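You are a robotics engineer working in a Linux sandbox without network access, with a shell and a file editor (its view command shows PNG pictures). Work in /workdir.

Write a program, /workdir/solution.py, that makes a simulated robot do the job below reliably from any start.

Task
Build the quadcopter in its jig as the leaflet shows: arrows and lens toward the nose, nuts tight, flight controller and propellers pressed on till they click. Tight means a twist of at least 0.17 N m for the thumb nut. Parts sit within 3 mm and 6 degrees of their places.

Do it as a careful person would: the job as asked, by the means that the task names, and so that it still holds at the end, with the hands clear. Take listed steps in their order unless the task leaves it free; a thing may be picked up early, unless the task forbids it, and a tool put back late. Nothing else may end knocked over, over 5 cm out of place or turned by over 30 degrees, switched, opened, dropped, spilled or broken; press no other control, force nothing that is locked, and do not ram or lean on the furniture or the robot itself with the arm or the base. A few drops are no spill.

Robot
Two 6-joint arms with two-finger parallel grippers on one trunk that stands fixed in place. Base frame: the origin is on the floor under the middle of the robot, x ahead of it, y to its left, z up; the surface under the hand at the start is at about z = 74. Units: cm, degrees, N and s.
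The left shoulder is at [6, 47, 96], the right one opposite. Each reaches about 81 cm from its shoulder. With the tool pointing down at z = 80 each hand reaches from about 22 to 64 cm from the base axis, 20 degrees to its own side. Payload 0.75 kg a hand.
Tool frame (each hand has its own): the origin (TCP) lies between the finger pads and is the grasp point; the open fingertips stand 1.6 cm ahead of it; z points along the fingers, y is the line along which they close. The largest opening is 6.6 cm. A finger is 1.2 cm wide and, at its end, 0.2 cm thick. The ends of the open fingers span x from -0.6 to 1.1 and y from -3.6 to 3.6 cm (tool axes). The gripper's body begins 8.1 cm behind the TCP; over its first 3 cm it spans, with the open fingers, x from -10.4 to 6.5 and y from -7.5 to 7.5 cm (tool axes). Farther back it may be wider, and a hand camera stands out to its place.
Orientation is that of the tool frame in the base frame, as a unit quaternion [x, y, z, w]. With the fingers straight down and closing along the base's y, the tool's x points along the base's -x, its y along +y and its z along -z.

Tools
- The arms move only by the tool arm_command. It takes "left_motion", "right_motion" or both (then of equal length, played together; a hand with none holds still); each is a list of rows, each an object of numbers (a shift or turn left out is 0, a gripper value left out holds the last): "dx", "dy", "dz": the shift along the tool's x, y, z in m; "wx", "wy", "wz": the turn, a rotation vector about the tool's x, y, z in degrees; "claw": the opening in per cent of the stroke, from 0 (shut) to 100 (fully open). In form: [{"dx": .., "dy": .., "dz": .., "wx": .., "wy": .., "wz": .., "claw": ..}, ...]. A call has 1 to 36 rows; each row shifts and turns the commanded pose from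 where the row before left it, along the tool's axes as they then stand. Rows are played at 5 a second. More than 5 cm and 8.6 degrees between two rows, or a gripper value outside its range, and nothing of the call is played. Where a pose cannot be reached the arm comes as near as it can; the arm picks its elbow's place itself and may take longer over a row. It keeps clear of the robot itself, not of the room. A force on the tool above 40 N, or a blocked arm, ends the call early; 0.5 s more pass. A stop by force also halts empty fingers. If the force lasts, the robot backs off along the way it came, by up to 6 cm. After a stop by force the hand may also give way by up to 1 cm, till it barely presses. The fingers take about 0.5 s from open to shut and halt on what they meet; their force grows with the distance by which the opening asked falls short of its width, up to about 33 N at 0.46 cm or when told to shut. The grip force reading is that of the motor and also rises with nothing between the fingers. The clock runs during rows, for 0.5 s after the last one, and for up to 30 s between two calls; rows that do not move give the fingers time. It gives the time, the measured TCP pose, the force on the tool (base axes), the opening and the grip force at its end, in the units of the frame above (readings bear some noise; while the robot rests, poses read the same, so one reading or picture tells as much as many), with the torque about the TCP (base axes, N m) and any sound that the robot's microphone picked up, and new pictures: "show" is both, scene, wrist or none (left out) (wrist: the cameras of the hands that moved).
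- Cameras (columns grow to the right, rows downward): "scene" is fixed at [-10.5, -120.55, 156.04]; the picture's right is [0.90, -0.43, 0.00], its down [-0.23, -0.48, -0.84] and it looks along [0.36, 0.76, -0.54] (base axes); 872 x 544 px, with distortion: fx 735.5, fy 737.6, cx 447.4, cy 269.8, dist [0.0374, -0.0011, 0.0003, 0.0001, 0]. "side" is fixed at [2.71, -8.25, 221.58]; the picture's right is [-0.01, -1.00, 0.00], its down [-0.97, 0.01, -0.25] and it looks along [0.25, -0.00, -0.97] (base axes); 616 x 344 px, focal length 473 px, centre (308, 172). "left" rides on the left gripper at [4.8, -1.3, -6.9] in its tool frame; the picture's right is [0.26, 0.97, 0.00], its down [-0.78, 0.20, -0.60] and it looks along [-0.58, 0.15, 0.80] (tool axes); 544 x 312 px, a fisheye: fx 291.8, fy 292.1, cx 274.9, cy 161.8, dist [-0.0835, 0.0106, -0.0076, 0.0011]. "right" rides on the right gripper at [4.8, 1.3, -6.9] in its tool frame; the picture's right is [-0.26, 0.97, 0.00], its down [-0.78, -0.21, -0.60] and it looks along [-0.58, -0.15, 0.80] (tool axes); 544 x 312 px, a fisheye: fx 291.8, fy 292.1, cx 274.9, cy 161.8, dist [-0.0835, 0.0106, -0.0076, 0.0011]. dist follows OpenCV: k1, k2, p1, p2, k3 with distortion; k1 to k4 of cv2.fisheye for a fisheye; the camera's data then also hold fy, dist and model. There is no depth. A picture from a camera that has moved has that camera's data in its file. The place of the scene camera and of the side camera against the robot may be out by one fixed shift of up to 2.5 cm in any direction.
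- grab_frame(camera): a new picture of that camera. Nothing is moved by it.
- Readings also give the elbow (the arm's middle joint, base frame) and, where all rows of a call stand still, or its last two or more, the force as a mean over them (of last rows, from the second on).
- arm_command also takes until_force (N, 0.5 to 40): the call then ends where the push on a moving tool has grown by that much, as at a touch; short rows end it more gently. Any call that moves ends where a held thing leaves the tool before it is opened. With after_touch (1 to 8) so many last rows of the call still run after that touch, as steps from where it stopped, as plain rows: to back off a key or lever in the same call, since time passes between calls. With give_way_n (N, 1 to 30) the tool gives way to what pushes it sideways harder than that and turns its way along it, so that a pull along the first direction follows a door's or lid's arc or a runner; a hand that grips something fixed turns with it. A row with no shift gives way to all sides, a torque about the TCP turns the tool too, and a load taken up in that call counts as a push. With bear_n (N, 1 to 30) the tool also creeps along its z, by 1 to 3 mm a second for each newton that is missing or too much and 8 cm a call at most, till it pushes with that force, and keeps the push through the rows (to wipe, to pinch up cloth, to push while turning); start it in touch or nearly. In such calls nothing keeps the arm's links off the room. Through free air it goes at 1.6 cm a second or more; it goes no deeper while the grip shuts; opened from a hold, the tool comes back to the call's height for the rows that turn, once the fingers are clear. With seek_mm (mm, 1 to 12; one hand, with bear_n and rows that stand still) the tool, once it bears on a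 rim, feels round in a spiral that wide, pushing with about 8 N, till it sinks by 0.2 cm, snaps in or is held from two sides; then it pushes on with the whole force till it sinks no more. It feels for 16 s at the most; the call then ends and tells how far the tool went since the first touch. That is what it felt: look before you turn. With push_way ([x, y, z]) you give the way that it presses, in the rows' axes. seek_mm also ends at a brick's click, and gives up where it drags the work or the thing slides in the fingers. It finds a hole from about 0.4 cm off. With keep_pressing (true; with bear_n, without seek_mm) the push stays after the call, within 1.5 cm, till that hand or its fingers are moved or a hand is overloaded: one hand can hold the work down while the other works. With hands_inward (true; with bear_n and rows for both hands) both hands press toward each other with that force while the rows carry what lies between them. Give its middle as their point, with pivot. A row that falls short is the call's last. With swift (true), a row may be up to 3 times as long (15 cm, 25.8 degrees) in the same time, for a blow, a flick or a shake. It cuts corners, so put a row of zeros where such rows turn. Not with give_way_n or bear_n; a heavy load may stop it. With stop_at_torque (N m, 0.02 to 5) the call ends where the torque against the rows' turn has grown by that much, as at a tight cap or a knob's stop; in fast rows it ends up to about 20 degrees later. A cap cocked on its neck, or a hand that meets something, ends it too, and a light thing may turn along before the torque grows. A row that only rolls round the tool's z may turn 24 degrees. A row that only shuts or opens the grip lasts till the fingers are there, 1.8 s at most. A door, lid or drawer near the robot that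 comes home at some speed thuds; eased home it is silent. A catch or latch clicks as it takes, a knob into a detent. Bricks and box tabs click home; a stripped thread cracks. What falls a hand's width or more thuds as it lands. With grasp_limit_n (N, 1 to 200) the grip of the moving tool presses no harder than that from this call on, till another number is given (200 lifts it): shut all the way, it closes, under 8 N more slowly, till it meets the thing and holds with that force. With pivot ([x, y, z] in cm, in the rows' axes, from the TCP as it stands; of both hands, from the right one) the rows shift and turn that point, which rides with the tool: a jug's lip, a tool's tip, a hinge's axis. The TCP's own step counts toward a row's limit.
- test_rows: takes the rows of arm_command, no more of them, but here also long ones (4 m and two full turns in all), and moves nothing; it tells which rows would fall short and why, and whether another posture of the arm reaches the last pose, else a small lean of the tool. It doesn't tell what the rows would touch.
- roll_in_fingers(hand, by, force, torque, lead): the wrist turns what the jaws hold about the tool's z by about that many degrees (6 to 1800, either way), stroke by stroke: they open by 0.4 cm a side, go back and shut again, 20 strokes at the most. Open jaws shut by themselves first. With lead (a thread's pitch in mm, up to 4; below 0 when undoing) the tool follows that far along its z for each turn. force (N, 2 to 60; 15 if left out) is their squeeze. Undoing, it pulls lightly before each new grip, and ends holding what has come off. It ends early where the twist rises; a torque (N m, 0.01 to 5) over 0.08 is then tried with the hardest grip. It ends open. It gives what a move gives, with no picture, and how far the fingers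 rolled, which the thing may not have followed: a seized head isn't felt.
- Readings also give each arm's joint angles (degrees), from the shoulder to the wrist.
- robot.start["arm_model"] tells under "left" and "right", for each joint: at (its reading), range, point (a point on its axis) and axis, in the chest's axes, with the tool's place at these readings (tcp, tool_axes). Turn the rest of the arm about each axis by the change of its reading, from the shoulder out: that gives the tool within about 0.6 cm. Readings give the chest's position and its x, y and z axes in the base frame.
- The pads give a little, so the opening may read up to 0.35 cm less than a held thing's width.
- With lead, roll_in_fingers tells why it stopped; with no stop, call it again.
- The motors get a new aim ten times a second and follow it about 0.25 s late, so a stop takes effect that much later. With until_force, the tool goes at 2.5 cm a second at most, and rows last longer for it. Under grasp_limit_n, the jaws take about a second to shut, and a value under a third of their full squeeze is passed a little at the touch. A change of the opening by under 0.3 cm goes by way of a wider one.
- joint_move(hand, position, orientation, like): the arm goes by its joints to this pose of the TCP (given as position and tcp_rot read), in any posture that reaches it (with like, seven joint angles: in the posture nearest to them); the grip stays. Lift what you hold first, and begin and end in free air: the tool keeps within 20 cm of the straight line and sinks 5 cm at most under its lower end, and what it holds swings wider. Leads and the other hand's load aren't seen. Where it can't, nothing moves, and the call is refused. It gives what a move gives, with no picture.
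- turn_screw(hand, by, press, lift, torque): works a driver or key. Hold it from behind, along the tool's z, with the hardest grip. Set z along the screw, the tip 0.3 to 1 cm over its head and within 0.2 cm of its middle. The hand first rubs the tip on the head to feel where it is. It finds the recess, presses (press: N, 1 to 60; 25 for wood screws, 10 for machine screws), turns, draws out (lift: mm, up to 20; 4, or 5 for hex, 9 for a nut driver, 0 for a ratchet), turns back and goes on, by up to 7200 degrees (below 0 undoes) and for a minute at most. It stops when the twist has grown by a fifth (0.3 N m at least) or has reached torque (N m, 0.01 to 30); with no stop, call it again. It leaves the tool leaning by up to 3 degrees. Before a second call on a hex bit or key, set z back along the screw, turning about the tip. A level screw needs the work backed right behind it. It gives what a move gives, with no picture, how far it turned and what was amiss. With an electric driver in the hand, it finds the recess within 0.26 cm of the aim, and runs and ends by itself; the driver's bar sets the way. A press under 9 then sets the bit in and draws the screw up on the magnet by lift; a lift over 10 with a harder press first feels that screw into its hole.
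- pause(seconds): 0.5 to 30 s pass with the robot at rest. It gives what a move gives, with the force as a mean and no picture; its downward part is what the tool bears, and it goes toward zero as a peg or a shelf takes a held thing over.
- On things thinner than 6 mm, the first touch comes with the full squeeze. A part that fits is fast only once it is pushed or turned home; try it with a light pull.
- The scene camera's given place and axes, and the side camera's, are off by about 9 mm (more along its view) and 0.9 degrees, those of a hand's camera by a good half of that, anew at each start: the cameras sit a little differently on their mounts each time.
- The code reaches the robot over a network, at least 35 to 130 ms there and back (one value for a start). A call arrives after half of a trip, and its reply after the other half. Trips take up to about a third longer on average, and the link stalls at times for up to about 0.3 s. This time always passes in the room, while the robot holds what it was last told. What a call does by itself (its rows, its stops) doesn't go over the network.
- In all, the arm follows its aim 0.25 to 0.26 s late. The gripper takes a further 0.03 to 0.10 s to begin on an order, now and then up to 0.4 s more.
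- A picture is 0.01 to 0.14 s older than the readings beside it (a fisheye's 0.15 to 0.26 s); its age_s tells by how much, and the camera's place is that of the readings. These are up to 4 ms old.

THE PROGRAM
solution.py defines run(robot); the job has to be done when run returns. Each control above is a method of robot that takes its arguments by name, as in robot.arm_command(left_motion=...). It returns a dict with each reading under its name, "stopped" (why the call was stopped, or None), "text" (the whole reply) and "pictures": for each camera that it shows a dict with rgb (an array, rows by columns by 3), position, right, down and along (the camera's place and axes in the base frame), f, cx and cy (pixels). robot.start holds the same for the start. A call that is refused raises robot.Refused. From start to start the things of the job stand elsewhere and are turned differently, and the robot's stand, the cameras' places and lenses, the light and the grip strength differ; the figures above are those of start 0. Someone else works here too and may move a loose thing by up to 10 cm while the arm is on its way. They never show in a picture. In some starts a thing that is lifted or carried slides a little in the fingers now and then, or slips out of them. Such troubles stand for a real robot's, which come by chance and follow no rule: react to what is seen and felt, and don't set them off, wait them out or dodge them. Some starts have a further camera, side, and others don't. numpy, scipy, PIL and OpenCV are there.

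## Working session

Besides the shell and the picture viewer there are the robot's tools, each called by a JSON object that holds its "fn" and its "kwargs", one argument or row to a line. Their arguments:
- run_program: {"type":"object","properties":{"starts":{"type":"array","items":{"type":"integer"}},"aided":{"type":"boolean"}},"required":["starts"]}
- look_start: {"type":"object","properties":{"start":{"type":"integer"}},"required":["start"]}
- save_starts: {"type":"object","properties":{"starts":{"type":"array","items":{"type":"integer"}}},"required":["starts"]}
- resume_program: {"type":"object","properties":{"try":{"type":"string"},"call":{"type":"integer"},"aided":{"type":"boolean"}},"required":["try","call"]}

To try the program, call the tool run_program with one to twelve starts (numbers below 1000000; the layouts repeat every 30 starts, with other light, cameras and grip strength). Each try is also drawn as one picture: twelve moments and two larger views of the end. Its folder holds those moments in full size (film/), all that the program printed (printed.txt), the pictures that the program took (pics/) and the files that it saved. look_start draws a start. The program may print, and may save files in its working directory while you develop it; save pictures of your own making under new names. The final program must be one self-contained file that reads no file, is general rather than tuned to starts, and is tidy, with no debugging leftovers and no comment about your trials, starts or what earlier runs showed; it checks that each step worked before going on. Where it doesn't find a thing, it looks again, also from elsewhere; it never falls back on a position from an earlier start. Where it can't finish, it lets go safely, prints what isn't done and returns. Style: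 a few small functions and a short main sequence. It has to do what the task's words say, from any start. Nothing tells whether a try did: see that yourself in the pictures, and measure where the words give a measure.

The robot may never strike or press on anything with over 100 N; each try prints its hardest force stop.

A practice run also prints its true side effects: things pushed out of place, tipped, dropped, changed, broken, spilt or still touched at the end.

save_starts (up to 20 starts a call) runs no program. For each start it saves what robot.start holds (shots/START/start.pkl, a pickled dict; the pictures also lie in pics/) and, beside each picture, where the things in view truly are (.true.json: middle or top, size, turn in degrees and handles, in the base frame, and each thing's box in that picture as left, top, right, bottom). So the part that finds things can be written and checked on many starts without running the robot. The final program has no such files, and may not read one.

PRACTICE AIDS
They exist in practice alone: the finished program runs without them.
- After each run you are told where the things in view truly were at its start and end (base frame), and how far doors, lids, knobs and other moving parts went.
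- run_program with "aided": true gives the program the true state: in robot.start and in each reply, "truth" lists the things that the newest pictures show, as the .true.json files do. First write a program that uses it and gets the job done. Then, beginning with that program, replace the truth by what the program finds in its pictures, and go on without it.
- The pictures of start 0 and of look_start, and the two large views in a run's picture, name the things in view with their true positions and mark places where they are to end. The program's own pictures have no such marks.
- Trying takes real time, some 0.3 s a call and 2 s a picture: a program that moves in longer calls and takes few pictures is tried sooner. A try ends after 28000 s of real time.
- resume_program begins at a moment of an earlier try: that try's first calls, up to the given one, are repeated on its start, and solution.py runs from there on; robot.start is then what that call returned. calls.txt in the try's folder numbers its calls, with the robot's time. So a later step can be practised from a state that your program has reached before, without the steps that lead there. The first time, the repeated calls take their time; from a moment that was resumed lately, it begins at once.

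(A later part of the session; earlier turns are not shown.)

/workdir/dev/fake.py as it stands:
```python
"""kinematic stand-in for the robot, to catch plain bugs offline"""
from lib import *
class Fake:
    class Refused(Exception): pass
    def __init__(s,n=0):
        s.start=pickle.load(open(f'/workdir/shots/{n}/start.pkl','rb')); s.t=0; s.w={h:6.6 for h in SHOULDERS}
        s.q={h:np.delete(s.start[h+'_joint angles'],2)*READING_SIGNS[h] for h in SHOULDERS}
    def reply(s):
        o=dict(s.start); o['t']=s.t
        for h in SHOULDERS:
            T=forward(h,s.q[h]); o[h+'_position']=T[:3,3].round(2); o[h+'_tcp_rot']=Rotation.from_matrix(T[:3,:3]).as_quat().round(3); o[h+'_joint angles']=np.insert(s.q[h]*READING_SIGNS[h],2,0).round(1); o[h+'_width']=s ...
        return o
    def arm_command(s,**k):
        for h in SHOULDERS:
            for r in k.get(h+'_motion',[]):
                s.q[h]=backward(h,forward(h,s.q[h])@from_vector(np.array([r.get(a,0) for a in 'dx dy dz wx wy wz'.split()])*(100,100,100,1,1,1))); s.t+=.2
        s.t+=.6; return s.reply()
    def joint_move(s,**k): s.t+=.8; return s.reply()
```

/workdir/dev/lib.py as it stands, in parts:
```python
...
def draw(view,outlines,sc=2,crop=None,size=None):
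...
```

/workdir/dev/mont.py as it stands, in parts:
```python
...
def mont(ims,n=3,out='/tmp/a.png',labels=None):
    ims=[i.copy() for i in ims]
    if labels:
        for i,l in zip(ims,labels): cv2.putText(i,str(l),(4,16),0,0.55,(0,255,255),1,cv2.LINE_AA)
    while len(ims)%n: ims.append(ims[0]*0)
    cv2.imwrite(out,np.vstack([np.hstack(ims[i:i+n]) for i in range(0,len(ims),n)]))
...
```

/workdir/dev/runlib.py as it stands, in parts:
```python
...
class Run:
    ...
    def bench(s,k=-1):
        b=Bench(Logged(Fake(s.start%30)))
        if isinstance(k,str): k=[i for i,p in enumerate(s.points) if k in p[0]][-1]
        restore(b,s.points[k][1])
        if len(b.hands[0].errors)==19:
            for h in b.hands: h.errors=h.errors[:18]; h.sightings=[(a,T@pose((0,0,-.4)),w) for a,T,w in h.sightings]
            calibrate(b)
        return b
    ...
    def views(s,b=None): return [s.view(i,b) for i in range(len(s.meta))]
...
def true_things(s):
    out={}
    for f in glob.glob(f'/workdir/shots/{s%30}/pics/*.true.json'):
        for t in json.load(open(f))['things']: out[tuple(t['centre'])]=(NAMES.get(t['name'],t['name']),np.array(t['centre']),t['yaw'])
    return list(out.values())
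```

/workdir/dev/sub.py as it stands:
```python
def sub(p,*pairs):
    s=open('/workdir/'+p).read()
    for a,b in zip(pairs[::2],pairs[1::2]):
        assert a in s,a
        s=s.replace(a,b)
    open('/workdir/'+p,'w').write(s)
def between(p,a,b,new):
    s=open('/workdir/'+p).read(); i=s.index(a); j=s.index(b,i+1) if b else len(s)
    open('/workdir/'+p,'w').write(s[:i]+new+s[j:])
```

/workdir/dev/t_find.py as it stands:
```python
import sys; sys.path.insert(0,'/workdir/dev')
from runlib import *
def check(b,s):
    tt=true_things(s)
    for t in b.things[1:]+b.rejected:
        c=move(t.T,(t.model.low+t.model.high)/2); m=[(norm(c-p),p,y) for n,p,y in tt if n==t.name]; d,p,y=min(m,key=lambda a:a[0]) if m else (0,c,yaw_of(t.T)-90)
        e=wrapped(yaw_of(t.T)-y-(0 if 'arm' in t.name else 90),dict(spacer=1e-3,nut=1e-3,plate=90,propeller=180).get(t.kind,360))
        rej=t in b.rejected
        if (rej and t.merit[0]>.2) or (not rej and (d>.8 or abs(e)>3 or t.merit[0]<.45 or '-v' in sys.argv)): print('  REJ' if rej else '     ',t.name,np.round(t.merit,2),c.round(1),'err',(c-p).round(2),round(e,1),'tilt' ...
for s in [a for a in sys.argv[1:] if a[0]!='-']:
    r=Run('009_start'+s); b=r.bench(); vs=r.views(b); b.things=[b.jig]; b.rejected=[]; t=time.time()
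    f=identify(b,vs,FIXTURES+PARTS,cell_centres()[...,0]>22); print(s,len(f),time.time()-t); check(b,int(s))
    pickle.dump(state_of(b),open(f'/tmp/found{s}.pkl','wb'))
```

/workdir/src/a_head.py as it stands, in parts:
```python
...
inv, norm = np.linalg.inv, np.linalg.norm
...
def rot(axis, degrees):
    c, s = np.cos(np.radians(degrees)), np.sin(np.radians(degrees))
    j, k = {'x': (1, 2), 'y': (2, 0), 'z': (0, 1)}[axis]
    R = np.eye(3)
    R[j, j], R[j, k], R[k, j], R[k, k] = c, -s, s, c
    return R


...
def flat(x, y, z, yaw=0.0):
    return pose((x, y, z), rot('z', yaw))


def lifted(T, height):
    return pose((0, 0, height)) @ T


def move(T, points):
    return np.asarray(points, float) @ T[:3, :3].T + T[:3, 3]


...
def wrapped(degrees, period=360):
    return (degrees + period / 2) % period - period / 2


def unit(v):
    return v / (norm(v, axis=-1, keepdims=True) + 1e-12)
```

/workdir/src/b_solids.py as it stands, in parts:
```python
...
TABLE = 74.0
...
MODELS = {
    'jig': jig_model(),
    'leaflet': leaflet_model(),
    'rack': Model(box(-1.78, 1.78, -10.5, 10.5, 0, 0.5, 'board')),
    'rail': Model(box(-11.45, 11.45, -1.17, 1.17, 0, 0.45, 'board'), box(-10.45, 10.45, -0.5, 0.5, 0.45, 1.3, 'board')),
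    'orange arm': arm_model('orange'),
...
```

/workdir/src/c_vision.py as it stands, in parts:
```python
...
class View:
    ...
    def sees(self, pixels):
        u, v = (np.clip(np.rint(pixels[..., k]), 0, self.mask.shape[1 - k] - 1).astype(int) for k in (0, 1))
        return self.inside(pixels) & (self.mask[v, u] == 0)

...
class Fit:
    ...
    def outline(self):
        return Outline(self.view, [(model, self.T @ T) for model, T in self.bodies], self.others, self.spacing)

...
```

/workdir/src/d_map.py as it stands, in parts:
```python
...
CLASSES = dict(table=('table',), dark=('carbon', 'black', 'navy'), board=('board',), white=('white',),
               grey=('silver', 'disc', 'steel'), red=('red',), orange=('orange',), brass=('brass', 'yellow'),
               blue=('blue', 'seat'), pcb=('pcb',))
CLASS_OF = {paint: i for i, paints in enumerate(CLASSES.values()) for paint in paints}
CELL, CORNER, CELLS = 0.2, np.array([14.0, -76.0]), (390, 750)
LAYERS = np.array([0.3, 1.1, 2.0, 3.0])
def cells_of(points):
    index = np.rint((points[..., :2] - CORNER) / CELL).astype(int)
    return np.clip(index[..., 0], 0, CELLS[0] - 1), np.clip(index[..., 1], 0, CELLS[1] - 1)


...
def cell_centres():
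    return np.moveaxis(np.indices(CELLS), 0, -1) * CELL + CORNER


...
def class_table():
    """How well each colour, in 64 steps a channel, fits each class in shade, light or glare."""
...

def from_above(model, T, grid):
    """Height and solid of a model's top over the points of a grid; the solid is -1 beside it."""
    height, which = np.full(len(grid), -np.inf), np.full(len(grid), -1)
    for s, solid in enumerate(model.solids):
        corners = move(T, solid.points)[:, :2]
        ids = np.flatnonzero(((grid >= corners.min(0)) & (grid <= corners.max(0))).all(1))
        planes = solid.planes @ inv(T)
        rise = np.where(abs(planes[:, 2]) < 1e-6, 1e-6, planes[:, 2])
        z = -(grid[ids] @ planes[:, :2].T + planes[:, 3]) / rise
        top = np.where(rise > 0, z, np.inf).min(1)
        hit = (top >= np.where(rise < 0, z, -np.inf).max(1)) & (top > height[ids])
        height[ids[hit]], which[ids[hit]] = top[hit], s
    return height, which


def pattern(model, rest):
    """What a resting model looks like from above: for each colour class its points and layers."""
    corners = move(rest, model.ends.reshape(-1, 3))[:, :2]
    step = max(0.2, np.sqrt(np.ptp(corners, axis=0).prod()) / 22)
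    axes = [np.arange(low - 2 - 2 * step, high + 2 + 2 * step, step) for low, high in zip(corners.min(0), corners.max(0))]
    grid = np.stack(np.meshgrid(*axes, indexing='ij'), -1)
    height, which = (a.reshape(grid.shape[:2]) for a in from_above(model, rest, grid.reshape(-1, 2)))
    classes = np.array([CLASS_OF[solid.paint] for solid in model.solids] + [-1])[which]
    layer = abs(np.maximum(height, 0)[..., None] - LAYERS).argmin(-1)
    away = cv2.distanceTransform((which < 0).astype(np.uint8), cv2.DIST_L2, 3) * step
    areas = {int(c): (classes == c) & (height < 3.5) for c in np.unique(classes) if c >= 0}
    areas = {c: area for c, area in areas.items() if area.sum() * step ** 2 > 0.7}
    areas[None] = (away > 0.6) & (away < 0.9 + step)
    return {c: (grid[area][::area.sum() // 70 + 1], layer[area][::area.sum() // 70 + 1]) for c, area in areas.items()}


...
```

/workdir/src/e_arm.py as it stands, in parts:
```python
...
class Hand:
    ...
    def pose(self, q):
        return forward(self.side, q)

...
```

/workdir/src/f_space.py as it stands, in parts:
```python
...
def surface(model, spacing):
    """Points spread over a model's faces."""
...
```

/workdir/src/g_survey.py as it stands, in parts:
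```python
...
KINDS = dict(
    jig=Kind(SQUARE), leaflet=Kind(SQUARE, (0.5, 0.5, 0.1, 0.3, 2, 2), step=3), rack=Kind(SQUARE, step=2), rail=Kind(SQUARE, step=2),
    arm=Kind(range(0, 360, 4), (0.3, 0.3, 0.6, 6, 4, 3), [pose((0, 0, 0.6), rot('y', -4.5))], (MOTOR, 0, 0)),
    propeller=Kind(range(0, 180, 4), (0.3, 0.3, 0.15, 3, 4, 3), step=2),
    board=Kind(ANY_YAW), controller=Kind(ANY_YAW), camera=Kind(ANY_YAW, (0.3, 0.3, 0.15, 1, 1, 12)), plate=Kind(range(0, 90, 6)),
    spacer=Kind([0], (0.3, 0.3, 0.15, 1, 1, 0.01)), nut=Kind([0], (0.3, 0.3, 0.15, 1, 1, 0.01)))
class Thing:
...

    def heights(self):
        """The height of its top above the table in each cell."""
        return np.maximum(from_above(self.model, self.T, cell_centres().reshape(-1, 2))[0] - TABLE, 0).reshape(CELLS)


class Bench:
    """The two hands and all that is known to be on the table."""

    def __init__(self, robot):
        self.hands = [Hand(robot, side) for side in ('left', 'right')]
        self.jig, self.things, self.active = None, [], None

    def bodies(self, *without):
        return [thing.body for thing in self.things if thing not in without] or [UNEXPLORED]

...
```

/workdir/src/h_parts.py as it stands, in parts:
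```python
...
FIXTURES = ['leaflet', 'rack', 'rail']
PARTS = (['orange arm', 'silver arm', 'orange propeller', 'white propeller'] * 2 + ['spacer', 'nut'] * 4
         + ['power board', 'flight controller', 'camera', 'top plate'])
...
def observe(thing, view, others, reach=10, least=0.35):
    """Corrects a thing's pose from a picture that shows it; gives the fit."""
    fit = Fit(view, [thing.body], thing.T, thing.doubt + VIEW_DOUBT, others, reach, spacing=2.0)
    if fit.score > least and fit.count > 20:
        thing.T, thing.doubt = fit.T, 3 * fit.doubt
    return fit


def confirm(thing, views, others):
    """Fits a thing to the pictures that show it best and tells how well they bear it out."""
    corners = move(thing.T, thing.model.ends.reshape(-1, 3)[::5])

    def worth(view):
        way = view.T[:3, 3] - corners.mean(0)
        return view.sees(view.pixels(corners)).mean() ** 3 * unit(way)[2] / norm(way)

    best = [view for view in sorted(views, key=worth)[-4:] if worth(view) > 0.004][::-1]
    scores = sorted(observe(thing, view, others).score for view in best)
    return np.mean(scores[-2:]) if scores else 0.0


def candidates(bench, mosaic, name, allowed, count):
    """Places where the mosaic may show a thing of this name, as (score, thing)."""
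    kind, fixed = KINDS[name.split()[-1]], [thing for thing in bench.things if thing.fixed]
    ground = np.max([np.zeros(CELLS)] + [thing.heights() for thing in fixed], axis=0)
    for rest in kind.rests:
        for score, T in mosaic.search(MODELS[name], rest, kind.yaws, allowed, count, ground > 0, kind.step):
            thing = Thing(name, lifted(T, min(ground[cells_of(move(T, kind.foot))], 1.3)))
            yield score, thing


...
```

```bash
cd /workdir; python3 - <<'EOF'
import sys; sys.path.insert(0,'/workdir/dev')
from sub import *
between('src/d_map.py','def pattern',None,'''def plan_of(model, T):
    """The height of a model's top above the table, and its solid, in each cell."""
    height, which = from_above(model, T, cell_centres().reshape(-1, 2))
    return np.maximum(height - TABLE, 0).reshape(CELLS), which.reshape(CELLS)


def pattern(model, rest):
    """What a resting model looks like from above: for each colour class its points and layers."""
    corners = move(rest, model.ends.reshape(-1, 3))[:, :2]
    step = max(0.2, np.sqrt(np.ptp(corners, axis=0).prod()) / 30)
    axes = [np.arange(low - 2 - 2 * step, high + 2 + 2 * step, step) for low, high in zip(corners.min(0), corners.max(0))]
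    grid = np.stack(np.meshgrid(*axes, indexing='ij'), -1)
    height, which = (a.reshape(grid.shape[:2]) for a in from_above(model, rest, grid.reshape(-1, 2)))
    classes = np.array([CLASS_OF[solid.paint] for solid in model.solids] + [-1])[which]
    layer = abs(np.maximum(height, 0)[..., None] - LAYERS).argmin(-1)
    low = (which >= 0) & (height < 3.5)
    away = cv2.distanceTransform((~low).astype(np.uint8), cv2.DIST_L2, 3) * step
    areas = {int(c): (classes == c) & low for c in np.unique(classes[low])}
    areas = {c: area for c, area in areas.items() if area.sum() * step ** 2 > 0.7}
    areas[BARE] = (which < 0) & (away > 0.6) & (away < 0.9 + step)
    return {c: (grid[area][::area.sum() // 70 + 1], layer[area][::area.sum() // 70 + 1]) for c, area in areas.items()}


def sight(view, points):
    """The pixels of some points, and how much this picture tells about each."""
    distance, pixels = norm(points - view.T[:3, 3], axis=-1), view.pixels(points)
    steep = (view.T[2, 3] - points[..., 2]) / distance
    return pixels, steep ** 4 * (30 / np.maximum(distance, 20)) ** 2 * (view.sees(pixels) & (steep > 0.4))


class Mosaic:
    """The share of pictures that show each colour class at each cell and at a few heights."""

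    def __init__(self, views):
        self.shares = np.zeros((len(LAYERS), *CELLS, len(CLASSES)), np.float32)
        self.ground, total = np.zeros(CELLS), np.zeros((len(LAYERS), *CELLS, 1), np.float32)
        for view in views:
            classes = classes_of(view.rgb)
            for k, z in enumerate(LAYERS):
                pixels, weight = sight(view, np.dstack([cell_centres(), np.full(CELLS, TABLE + z)]).astype(np.float32))
                i, j = np.nonzero(weight)
                u, v = np.rint(pixels[i, j]).astype(int).T
                self.shares[k, i, j] += classes[v, u] * weight[i, j, None]
                total[k, i, j, 0] += weight[i, j]
        self.shares /= total + 1e-6

    def explain(self, model, T):
        """Counts what a known thing shows of itself as bare ground."""
        height, which = plan_of(model, T)
        own = classes_of(np.array([solid.colour[:3] for solid in model.solids]))[which[which >= 0]]
        shares = self.shares[:, which >= 0]
        bare = np.maximum(shares[..., BARE], 0.8 * (shares * own).max(-1))
        self.shares[:, which >= 0] = shares * (1 - 0.7 * own ** 0.5)
        self.shares[:, which >= 0, BARE] = bare
        self.ground = np.maximum(self.ground, height)

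    def search(self, model, rest, yaws, allowed, count, step=1):
        """The best places for a model, as (score, pose)."""
        def match(places, turn, stride):
            shares = [self.shares[layer[::stride], *cells_of(places[:, None] + (points[::stride] - anchor) @ turn.T), c]
                      for c, (points, layer) in areas.items()]
            return np.exp(np.mean([np.log(share.mean(1) + 0.02) for share in shares], axis=0))

        areas = pattern(model, rest)
        key = min((c for c in areas if c != BARE), key=lambda c: (self.shares[1, ..., c] * allowed).sum())
        anchor = areas[key][0][norm(areas[key][0] - areas[key][0].mean(0), axis=1).argmin()]
        near = self.shares[..., key].max(0) * allowed > 0.25
        near[np.arange(CELLS[0]) % step > 0] = near[:, np.arange(CELLS[1]) % step > 0] = False
        found, best, cells = [], [], cell_centres()[near]
        for yaw in yaws:
            turn = rot('z', yaw)[:2, :2]
            places = cells[np.argsort(-match(cells, turn, 7))[:4000 // len(yaws) + 100]]
            found += [(score, place, yaw) for score, place in zip(match(places, turn, 1), places) if score > 0.3]
        found.sort(key=lambda item: -item[0])
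        while found and len(best) < count:
            score, place, yaw = found[0]
            best.append((float(score), flat(*place - rot('z', yaw)[:2, :2] @ anchor, TABLE, yaw) @ rest))
            found = [item for item in found if abs(item[1] - place).max() > 2.1]
        return best
''')
sub('src/d_map.py','CELL, CORNER,',"BARE = CLASS_OF['table']\nCELL, CORNER,",'def from_above','''def classes_of(rgb):
    return class_table()[tuple(np.moveaxis(np.minimum(rgb, 255).astype(int) // 4, -1, 0))]


def from_above''')
between('src/g_survey.py','\n    def heights','class Bench','\n\n')
between('src/h_parts.py','def candidates',None,'''def candidates(mosaic, name, allowed, count):
    """Places where the mosaic may show a thing of this name, as (score, thing)."""
    kind = KINDS[name.split()[-1]]
    for rest in kind.rests:
        for score, T in mosaic.search(MODELS[name], rest, kind.yaws, allowed, count, kind.step):
            yield score, Thing(name, lifted(T, min(mosaic.ground[cells_of(move(T, kind.foot))], 1.3)))


def identify(bench, views, groups, allowed):
    """Finds the things named in some pictures, group by group, and adds them to the bench."""
    mosaic, explained, found = Mosaic(views), [], []
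    for names in groups:
        for thing in bench.things[len(explained):]:
            explained.append(thing)
            mosaic.explain(*thing.body)
        taken, missing = mosaic.ground > 1.5, list(names)
        ranked = [(score * confirm(thing, views, bench.bodies()), thing) for name in set(names)
                  for score, thing in candidates(mosaic, name, allowed & ~taken, names.count(name) + 2)]
        for merit, thing in sorted(ranked, key=lambda item: -item[0]):
            area = plan_of(*thing.body)[1] >= 0
            thing.merit = merit,
            if merit > 0.2 and thing.name in missing and taken[area].mean() < 0.3:
                taken |= area
                missing.remove(thing.name)
                found.append(thing)
                bench.things.append(thing)
            else:
                bench.rejected.append(thing)
    return found
''')
sub('dev/t_find.py','FIXTURES+PARTS','[FIXTURES,PARTS]',"t.merit[0]>.2","t.merit[0]>.15")
EOF
python3 -m cProfile -o /tmp/prof dev/t_find.py 2 -v; python3 -c "
import pstats;pstats.Stats('/tmp/prof').sort_stats('cumtime').print_stats(22)" | tail -26 | cut -c1-150
```

```text
2 22 15.50541090965271
      rack [0.88] [ 54.2 -15.2  74.1] err [0. 0. 0.] 0.0 tilt [-0.  -0.4]
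      rail [0.86] [43.7 35.  74.6] err [0. 0. 0.] 0.0 tilt [ 1.  -0.1]
      white propeller [0.85] [67.6 45.1 75.2] err [-0.78  0.45  0.25] 0.7 tilt [-3.1 -0.5]
      white propeller [0.84] [ 61.1 -39.2  75.1] err [-0.5   0.31  0.18] 0.9 tilt [-0.6 -0.6]
      orange propeller [0.81] [ 65.8 -20.2  75.2] err [-0.35  0.41  0.28] 0.2 tilt [-2.4  1. ]
      flight controller [0.79] [ 72.4 -19.8  74.5] err [-0.15  0.35 -0.08] 0.3 tilt [0.2 0.5]
      nut [0.76] [49.9 -3.9 74.8] err [0. 0. 0.] 0.0 tilt [ 0.2 -0.3]
      top plate [0.75] [ 32.2 -28.1  74.7] err [-0.17  0.15 -0.05] 0.3 tilt [-0.2  0.3]
      camera [0.7] [ 31.2 -16.   75.3] err [-0.33  0.09 -0.07] 0.2 tilt [-0.9 -0.1]
      orange propeller [0.68] [64.8 18.8 75.2] err [-0.61  0.31  0.21] 0.7 tilt [-2.2 -1.7]
      nut [0.68] [ 47.2 -19.7  75. ] err [0. 0. 0.] 0.0 tilt [-0.5 -0.4]
      nut [0.67] [ 39.6 -36.5  75. ] err [0. 0. 0.] 0.0 tilt [0.3 0.3]
      power board [0.66] [34.5  6.5 74.9] err [-0.56  0.07  0.05] -0.1 tilt [ 0.2 -0.2]
      nut [0.61] [34.4 -3.2 74.8] err [0. 0. 0.] 0.0 tilt [-0.1  0.1]
      silver arm [0.61] [59.1 45.2 76. ] err [-0.78  0.29  0.15] 0.0 tilt [ 0.1 -7.4]
      silver arm [0.59] [40.7 50.8 75.7] err [-0.61  0.19 -0.06] 0.5 tilt [-0.4 -7.3]
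      spacer [0.57] [ 46.2 -27.2  75.4] err [-0.46  0.18  0.13] 0.0 tilt [0.3 1.1]
      spacer [0.57] [ 54.7 -18.3  75.8] err [-0.47  0.31  0.04] 0.0 tilt [ 1.1 -0. ]
      spacer [0.51] [ 40.5 -25.   75.4] err [-0.33  0.26  0.05] 0.0 tilt [-0.6  0.5]
      spacer [0.5] [66.1 -5.3 75.3] err [-0.31  0.31 -0.04] 0.0 tilt [-0.9 -1. ]
      orange arm [0.5] [49.4 41.  75.9] err [-0.79  0.26  0.14] 0.7 tilt [ 0.1 -6.7]
      orange arm [0.33] [41.3 21.1 76.2] err [-0.57  0.19 -0.05] 0.4 tilt [ 0.4 -2.5]
  REJ rack [0.75] [ 53.9 -14.9  74.5] err [0. 0. 0.] 0.0 tilt [0.3 0.1]
  REJ rail [0.66] [46.1 35.1 74.6] err [0. 0. 0.] 0.0 tilt [ 1.2 -0. ]
  REJ rail [0.63] [41.2 34.8 74.6] err [0. 0. 0.] 0.0 tilt [ 1.2 -0.1]
  REJ rack [0.61] [ 54.  -17.8  74.4] err [0. 0. 0.] 0.0 tilt [ 0.2 -0.3]
  REJ top plate [0.66] [ 32.2 -28.1  74.7] err [-0.17  0.15 -0.05] 0.3 tilt [-0.3 -0.2]
  REJ top plate [0.49] [33.8  6.9 74.8] err [ 1.36 35.12  0.06] -20.1 tilt [-0.2 -0.5]
  REJ orange propeller [0.31] [ 65.9 -22.5  74.8] err [-0.18 -1.95 -0.11] 1.7 tilt [-0.3  2.2]
  REJ white propeller [0.3] [ 63.9 -38.3  74.9] err [2.34 1.16 0.04] 1.3 tilt [0.  0.3]
  REJ white propeller [0.28] [ 59.2 -39.9  75. ] err [-2.36 -0.39  0.09] 2.4 tilt [-0.1  0.6]
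  REJ silver arm [0.27] [40.5 50.7 76.1] err [-0.77  0.11  0.32] -178.3 tilt [ 0.9 -4.1]
  REJ orange propeller [0.24] [ 65.7 -17.9  74.9] err [-0.45  2.7   0.02] 3.0 tilt [0. 0.]
  REJ nut [0.2] [37.5  4.9 74.6] err [0. 0. 0.] 0.0 tilt [0. 0.]
  REJ spacer [0.2] [ 31.6 -16.   75.3] err [-9.16  9.34  0.  ] -0.0 tilt [0. 0.]
  REJ orange arm [0.2] [49.3 41.1 75.8] err [-0.85  0.37  0.  ] -179.6 tilt [-2.3  1.7]

   ncalls  tottime  percall  cumtime  percall filename:lineno(function)
    523/1    0.005    0.000   18.439   18.439 {built-in method builtins.exec}
        1    0.001    0.001   18.439   18.439 dev/t_find.py:1(<module>)
        1    0.010    0.010   15.498   15.498 /workdir/src/h_parts.py:40(identify)
        1    0.991    0.991    6.177    6.177 /workdir/src/d_map.py:89(__init__)
       59    0.008    0.000    5.647    0.096 /workdir/src/h_parts.py:32(candidates)
       13    0.279    0.021    5.635    0.433 /workdir/src/d_map.py:112(search)
      946    2.938    0.003    4.771    0.005 /workdir/src/d_map.py:114(match)
      156    0.299    0.002    3.643    0.023 /workdir/src/d_map.py:79(sight)
       46    0.001    0.000    3.547    0.077 /workdir/src/h_parts.py:19(confirm)
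19844/17792    0.010    0.000    3.536    0.000 {built-in method builtins.sorted}
      217    0.001    0.000    3.351    0.015 /workdir/src/h_parts.py:28(<genexpr>)
      171    0.002    0.000    3.350    0.020 /workdir/src/h_parts.py:11(observe)
      171    0.004    0.000    3.347    0.020 /workdir/src/c_vision.py:193(__init__)
   272003    2.356    0.000    2.356    0.000 {method 'reduce' of 'numpy.ufunc' objects}
     8974    0.015    0.000    2.056    0.000 /workdir/src/c_vision.py:24(pixels)
        1    0.000    0.000    1.944    1.944 /workdir/dev/runlib.py:13(bench)
        1    0.000    0.000    1.934    1.934 /workdir/src/g_survey.py:77(calibrate)
      281    0.030    0.000    1.912    0.007 /workdir/src/g_survey.py:79(residuals)
```

```bash
cd /workdir; python3 - <<'EOF'
import sys; sys.path.insert(0,'/workdir/dev')
from sub import *
sub('src/h_parts.py',"return view.sees(view.pixels(corners)).mean() ** 3 * unit(way)[2] / norm(way)","return view.sees(view.pixels(corners)).mean() ** 2 * unit(way)[2] / norm(way)",
"corners = move(thing.T, thing.model.ends.reshape(-1, 3)[::5])\n","corners = move(thing.T, surface(thing.model, thing.model.radii.max() / 3))\n    corners = corners[corners[:, 2] < TABLE + 8]\n","> 0.004","> 0.003")
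sub('dev/t_find.py',"if (rej and t.merit[0]>.15)","if (rej and t.merit[0]>.15 and all(norm(t.T[:3,3]-o.T[:3,3])>7 for o in b.things))","d>.8","d>1")
EOF
(python3 dev/t_find.py 2 0 5 8 > /tmp/o1 &  python3 dev/t_find.py 10 17 22 25 >/tmp/o2; wait); cat /tmp/o1 /tmp/o2
```

```text
2 23 22.36061930656433
      orange arm [0.33] [41.3 21.1 76.2] err [-0.6   0.21  0.  ] 0.4 tilt [-0.2 -2.5]
  REJ silver arm [0.27] [40.5 50.7 76.1] err [-0.77  0.11  0.32] -178.3 tilt [ 0.9 -4.1]
  REJ orange arm [0.2] [49.3 41.1 75.8] err [-0.85  0.37  0.  ] -179.6 tilt [-2.3  1.7]
0 23 19.00864315032959
      orange arm [0.43] [38.5 34.8 75.8] err [0.36 0.01 0.01] 0.2 tilt [ 0.1 -6. ]
      silver arm [0.2] [51.9 57.9 76. ] err [ 3.27 30.14  0.19] -83.0 tilt [ 0.  -4.5]
  REJ silver arm [0.35] [48.9 27.7 76. ] err [ 0.31 -0.08  0.18] -179.5 tilt [ 0.3 -1.4]
  REJ silver arm [0.17] [76.5 57.6 76. ] err [27.92 29.76  0.19] 101.0 tilt [ 0.  -4.5]
  REJ orange arm [0.17] [37.1 18.7 76.2] err [ 0.34  0.03 -0.09] -179.8 tilt [-0.  -4.1]
  REJ orange arm [0.16] [38.9 34.6 76. ] err [ 0.8  -0.18  0.19] -177.0 tilt [ 0.  -4.5]
5 23 19.465237855911255
      camera [0.57] [65.2 -5.6 75.3] err [-0.14 -0.18 -0.08] -3.2 tilt [0.8 0. ]
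      orange arm [0.45] [44.8 29.  76.4] err [ 0.06 -0.13  0.06] -0.1 tilt [-0.  -0.1]
      orange arm [0.38] [29.  19.9 75.9] err [-0.11  0.02  0.15] -0.7 tilt [ 0.9 -6.9]
      silver arm [0.28] [91.9 46.5 76. ] err [55.21 -2.33  0.19] 69.0 tilt [-0.  -4.5]
8 22 17.372509241104126
      spacer [0.44] [ 64.5 -17.7  75.3] err [-0.34 -0.36 -0.02] -0.0 tilt [-0.3 -0.2]
      orange arm [0.32] [43.  46.9 75.9] err [ 0.01 -0.1   0.08] 0.1 tilt [ 0.2 -7.2]
      nut [0.2] [56.7 47.7 74.6] err [0. 0. 0.] 0.0 tilt [0. 0.]
  REJ silver arm [0.25] [46.6 71.8 75.6] err [13.61 25.59 -0.17] -68.7 tilt [-0.5 -2.5]
  REJ silver arm [0.23] [26.8 27.7 76. ] err [-0.   -0.38  0.19] -180.0 tilt [ 0.  -4.5]
10 21 22.681283712387085
      orange arm [0.4] [33.  15.1 76.2] err [-0.01  0.46 -0.05] -0.4 tilt [-0.2 -0.2]
      orange arm [0.38] [58.3  0.7 75.9] err [0.27 0.57 0.07] 0.1 tilt [-0.5 -7. ]
  REJ silver arm [0.19] [92.  36.3 76. ] err [56.7   5.48  0.19] -61.0 tilt [-0.  -4.5]
  REJ silver arm [0.17] [92.  33.3 76. ] err [56.7   2.48  0.19] -61.0 tilt [-0.  -4.5]
17 23 19.819230794906616
  REJ silver arm [0.29] [48.4 23.4 75.9] err [ 0.38 -0.2   0.06] 178.6 tilt [-2.9  3.1]
  REJ orange arm [0.2] [54.1 16.1 76.8] err [-0.12 -0.25  0.59] -178.0 tilt [ 0.  -4.5]
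  REJ orange arm [0.15] [29.5 17.  76. ] err [ 0.11 -0.25  0.19] 177.0 tilt [ 0.  -4.5]
22 22 18.49195098876953
      orange arm [0.34] [32.2 28.  76.3] err [-0.62  0.23 -0.04] -0.2 tilt [ 0.7 -0.4]
      silver arm [0.2] [ 84.1 -63.8  76. ] err [ 24.02 -78.54   0.19] 29.0 tilt [ 0.  -4.5]
  REJ orange arm [0.22] [59.8 24.4 75.6] err [-0.61  0.28 -0.15] -179.6 tilt [-3.8  3.5]
25 23 18.21491265296936
      orange arm [0.41] [36.5  8.3 76.4] err [ 0.31 -0.15  0.17] -0.2 tilt [-0.8 -3. ]
      orange arm [0.36] [30.4 39.  75.9] err [ 0.37 -0.2   0.13] -0.5 tilt [ 0.9 -6.3]
```

```bash
cd /workdir; python3 - <<'EOF'
import sys; sys.path.insert(0,'/workdir/dev')
from sub import *
sub('src/d_map.py',"np.log(share.mean(1) + 0.02) for share in shares]","np.log(0.85 * share + 0.15).mean(1) + 0.3 * np.log(share.mean(1) + 0.02) for share in shares]",
"if score > 0.3]","if score > 0.2]",
"""            found = [item for item in found if abs(item[1] - place).max() > 2.1]""","""            found = [item for item in found if abs(item[1] - place).max() > apart or abs(wrapped(item[2] - yaw)) > 120]""",
"        found.sort(key","        apart = max(1.6, 0.3 * (model.high - model.low).max())\n        found.sort(key")
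sub('src/h_parts.py',"names.count(name) + 2","2 * names.count(name) + 1","merit > 0.2","merit > 0.15")
sub('dev/t_find.py',"cell_centres()[...,0]>22","(abs(cell_centres()-(51,0))<(29,68)).all(-1)","t.merit[0]>.15","t.merit[0]>.1","<.45","<.35","check(b,int(s))","check(b,int(s)); print('  missing',{n for n in FIXTURES+PARTS if (FIXTURES+PARTS).count(n)>[t.name for t in f].count(n)})")
EOF
(python3 dev/t_find.py 2 0 5 8 > /tmp/o1 &  python3 dev/t_find.py 10 17 22 25 >/tmp/o2; wait); cat /tmp/o1 /tmp/o2
```

```text
2 23 20.981453895568848
      orange arm [0.29] [41.3 21.1 76.2] err [-0.6   0.21  0.  ] 0.4 tilt [-0.2 -2.5]
  REJ rail [0.33] [36.4 34.9 74.5] err [0. 0. 0.] 0.0 tilt [ 2.2 -0.1]
  REJ leaflet [0.31] [81.6 26.7 87.6] err [0. 0. 0.] 0.0 tilt [ 0.  -0.7]
  REJ silver arm [0.24] [40.5 50.7 76.1] err [-0.77  0.11  0.32] -178.3 tilt [ 0.9 -4.1]
  REJ orange arm [0.17] [49.3 41.  76.1] err [-0.85  0.27  0.26] 178.5 tilt [-1.5 -4. ]
  REJ nut [0.13] [45.1 42.5 74.6] err [0. 0. 0.] 0.0 tilt [0. 0.]
  REJ nut [0.11] [36.3 21.5 74.6] err [0. 0. 0.] 0.0 tilt [0. 0.]
  missing set()
0 23 19.148655652999878
  REJ leaflet [0.32] [ 76.3 -24.1  87.8] err [0. 0. 0.] 0.0 tilt [-0. -2.]
  REJ leaflet [0.3] [74.4  1.9 87.4] err [0. 0. 0.] 0.0 tilt [0.2 0.9]
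  REJ silver arm [0.31] [48.9 27.7 76. ] err [ 0.31 -0.08  0.18] -179.5 tilt [ 0.3 -1.4]
  REJ silver arm [0.2] [67.7 57.9 76. ] err [19.09 30.06  0.24] -79.4 tilt [-0.3 -6.1]
  REJ silver arm [0.18] [54.1 57.9 76. ] err [ 5.47 30.14  0.19] -83.0 tilt [ 0.  -4.5]
  REJ orange arm [0.15] [38.6 34.7 75.9] err [ 0.52 -0.07  0.14] -178.9 tilt [ 0.3 -2.7]
  REJ orange arm [0.14] [37.1 18.7 76.2] err [ 0.34  0.03 -0.09] -179.8 tilt [-0.  -4.1]
  REJ nut [0.11] [34.1 37.3 74.6] err [0. 0. 0.] 0.0 tilt [0. 0.]
  REJ nut [0.11] [36.7 23.9 74.6] err [0. 0. 0.] 0.0 tilt [0. 0.]
  missing set()
5 23 18.330373287200928
      orange arm [0.34] [29.  19.9 75.9] err [-0.11  0.02  0.15] -0.7 tilt [ 0.9 -6.9]
  REJ leaflet [0.36] [77.  19.1 87.6] err [0. 0. 0.] 0.0 tilt [ 0.  -0.4]
  REJ silver arm [0.24] [36.7 48.7 75.9] err [ 0.05 -0.07  0.07] 179.4 tilt [-0.5  2.6]
  REJ silver arm [0.14] [ 52.1 -58.8  76. ] err [ 15.12 -92.54  -0.31] -88.0 tilt [ 0.  -4.5]
  REJ silver arm [0.13] [ 74.7 -59.3  76. ] err [ 37.73 -93.04  -0.31] -92.0 tilt [ 0.  -4.5]
  REJ orange arm [0.13] [29.1 20.  76. ] err [-0.05  0.06  0.17] 177.6 tilt [-2.1 -2.1]
  REJ nut [0.11] [37.5 15.3 75.4] err [0. 0. 0.] 0.0 tilt [0. 0.]
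  missing set()
8 22 18.612723350524902
      nut [0.33] [ 30.6 -33.4  74.9] err [0. 0. 0.] 0.0 tilt [0.1 0.1]
      orange arm [0.28] [43.  46.9 75.9] err [ 0.01 -0.1   0.08] 0.1 tilt [ 0.2 -7.2]
  REJ leaflet [0.36] [ 53.9 -10.2  87.8] err [0. 0. 0.] 0.0 tilt [0.2 0.1]
  REJ rail [0.35] [46.6 29.6 74.6] err [0. 0. 0.] 0.0 tilt [ 1.6 -0.3]
  REJ leaflet [0.33] [69.6  6.2 87.9] err [0. 0. 0.] 0.0 tilt [ 0.  -1.7]
  REJ silver arm [0.3] [32.9 45.9 75.8] err [-0.07 -0.25  0.03] 179.1 tilt [ 1.5 -0.6]
  REJ silver arm [0.2] [26.8 27.7 76. ] err [-0.   -0.38  0.19] -180.0 tilt [ 0.  -4.5]
  REJ nut [0.14] [56.9 47.3 74.6] err [0. 0. 0.] 0.0 tilt [0. 0.]
  REJ silver arm [0.1] [22.  42.1 76. ] err [-11.    -4.08   0.19] -157.0 tilt [ 0.  -4.5]
  missing {'orange arm'}
10 23 22.210711002349854
      orange arm [0.33] [58.3  0.7 75.9] err [0.27 0.57 0.07] 0.1 tilt [-0.5 -7. ]
  REJ rail [0.37] [46.6 10.2 74.6] err [0. 0. 0.] 0.0 tilt [-1.8  0.2]
  REJ leaflet [0.33] [ 73.3 -18.4  87.8] err [0. 0. 0.] 0.0 tilt [-0.  -0.1]
  REJ leaflet [0.29] [76.1  6.5 87.6] err [0. 0. 0.] 0.0 tilt [-0.1 -0.6]
  REJ silver arm [0.33] [42.6  1.3 75.7] err [-0.01  0.41 -0.12] -179.5 tilt [-1.4  2.8]
  REJ silver arm [0.29] [35.  31.1 75.8] err [-0.27  0.26 -0.04] 179.3 tilt [-0.7  2.2]
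  REJ silver arm [0.17] [30.7 52.6 75.9] err [-4.64 21.76  0.14] -151.3 tilt [-4.2 -4. ]
  REJ orange arm [0.15] [32.8 15.1 76.2] err [-0.16  0.47 -0.15] 179.4 tilt [ 1.3 -2.9]
  REJ nut [0.14] [36.3 18.9 74.6] err [0. 0. 0.] 0.0 tilt [0. 0.]
  REJ orange arm [0.12] [58.2  0.7 76. ] err [0.15 0.65 0.19] -180.0 tilt [ 0.  -4.5]
  missing set()
17 23 19.653839588165283
  REJ leaflet [0.39] [74.  14.4 87.3] err [0. 0. 0.] 0.0 tilt [-0.   3.4]
  REJ leaflet [0.38] [ 75.  -10.9  87.5] err [0. 0. 0.] 0.0 tilt [-0.   0.1]
  REJ rail [0.32] [31.7 29.7 74.7] err [0. 0. 0.] 0.0 tilt [ 0.3 -0.2]
  REJ silver arm [0.26] [48.4 23.4 75.9] err [ 0.38 -0.2   0.06] 178.6 tilt [-2.9  3.1]
  REJ silver arm [0.22] [33.5 42.  75.9] err [0.49 0.16 0.08] 178.7 tilt [-2.6 -3.7]
  REJ orange arm [0.19] [54.3 16.3 76.6] err [ 0.1  -0.02  0.44] 177.3 tilt [ 0.9 -3.7]
  REJ orange arm [0.13] [29.4 17.3 76. ] err [0.04 0.13 0.19] -179.0 tilt [-0.  -4.5]
  REJ nut [0.13] [27.9 22.3 74.6] err [0. 0. 0.] 0.0 tilt [0. 0.]
  REJ silver arm [0.12] [ 76.3 -59.   76. ] err [ 28.32 -82.64   0.19] -1.0 tilt [ 0.  -4.5]
  missing set()
22 23 18.969179391860962
      orange arm [0.29] [32.2 28.  76.3] err [-0.62  0.23 -0.04] -0.2 tilt [ 0.7 -0.4]
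  REJ leaflet [0.39] [ 78.2 -11.9  87.3] err [0. 0. 0.] 0.0 tilt [0.1 1.9]
  REJ leaflet [0.36] [76.3 16.  87.2] err [0. 0. 0.] 0.0 tilt [0.  2.7]
  REJ rail [0.33] [51.  25.  74.4] err [0. 0. 0.] 0.0 tilt [1.4 0.1]
  REJ silver arm [0.3] [59.6 14.9 75.8] err [-0.45  0.17 -0.01] -179.9 tilt [0.4 4.5]
  REJ white propeller [0.2] [ 78.3 -19.2  74.9] err [27.1   1.18  0.02] 89.0 tilt [0. 0.]
  REJ silver arm [0.13] [ 80.9 -63.8  76. ] err [ 20.82 -78.54   0.19] 29.0 tilt [ 0.  -4.5]
  REJ orange arm [0.12] [32.1 27.9 76.1] err [-0.7  0.1 -0.2] 180.0 tilt [-0.  -4.5]
  REJ silver arm [0.12] [ 69.9 -63.4  76. ] err [  9.77 -78.07   0.19] -159.0 tilt [-0.  -4.5]
  missing set()
25 23 18.916353225708008
      orange arm [0.31] [30.4 39.  75.9] err [ 0.37 -0.2   0.14] -0.6 tilt [ 0.5 -6.3]
  REJ leaflet [0.4] [76.6 12.7 87.4] err [0. 0. 0.] 0.0 tilt [-0.   0.8]
  REJ leaflet [0.36] [ 75.7 -11.8  87.8] err [0. 0. 0.] 0.0 tilt [ 0.  -0.8]
  REJ rail [0.36] [47.7 19.6 74.5] err [0. 0. 0.] 0.0 tilt [1.1 0.4]
  REJ rail [0.34] [32.5 19.6 74.6] err [0. 0. 0.] 0.0 tilt [-1.2  0.2]
  REJ silver arm [0.32] [46.1 33.8 76.1] err [ 0.17 -0.31  0.33] 179.1 tilt [3.8 5.5]
  REJ silver arm [0.31] [60.6 25.2 75.9] err [ 0.31 -0.23  0.06] -179.6 tilt [-4.4  4.8]
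  REJ orange arm [0.13] [36.4  8.4 76.8] err [ 0.17 -0.03  0.59] 179.0 tilt [-0.  -4.5]
  REJ nut [0.13] [35.5 13.5 74.6] err [0. 0. 0.] 0.0 tilt [0. 0.]
  REJ silver arm [0.11] [65.1 61.8 76. ] err [19.17 27.73  0.19] -55.0 tilt [-0.  -4.5]
  missing set()
```

```bash
cd /workdir; cat > /tmp/t.py <<'EOF'
import sys; sys.path.insert(0,'/workdir/dev')
from runlib import *
ims=[];lab=[]
for s in (8,25):
    r=Run('009_start%d'%s); b=r.bench(); vs=r.views(b)
    for name,c,yaw in true_things(s):
        if 'arm' not in name: continue
        M=MODELS[name]; T=flat(c[0],c[1],TABLE,yaw)@pose((-4,0,.3),rot('y',-6.7)); t=Thing(name,T)
        pts=move(T,surface(M,2)); ok=sorted(vs,key=lambda v:-v.sees(v.pixels(pts)).mean()**2*unit(v.T[:3,3]-c)[2]/norm(v.T[:3,3]-c))[:3]
        for v in ok:
            f=observe(t,v,[]); ims.append(cv2.resize(draw(v,[f.outline()],2,(*v.pixels(c),78)),(312,312))); lab.append(f'{f.score:.2f} {norm(v.T[:3,3]-c):.0f}')
mont(ims,6,labels=lab)
EOF
python3 /tmp/t.py
```

```text
(no output)
```

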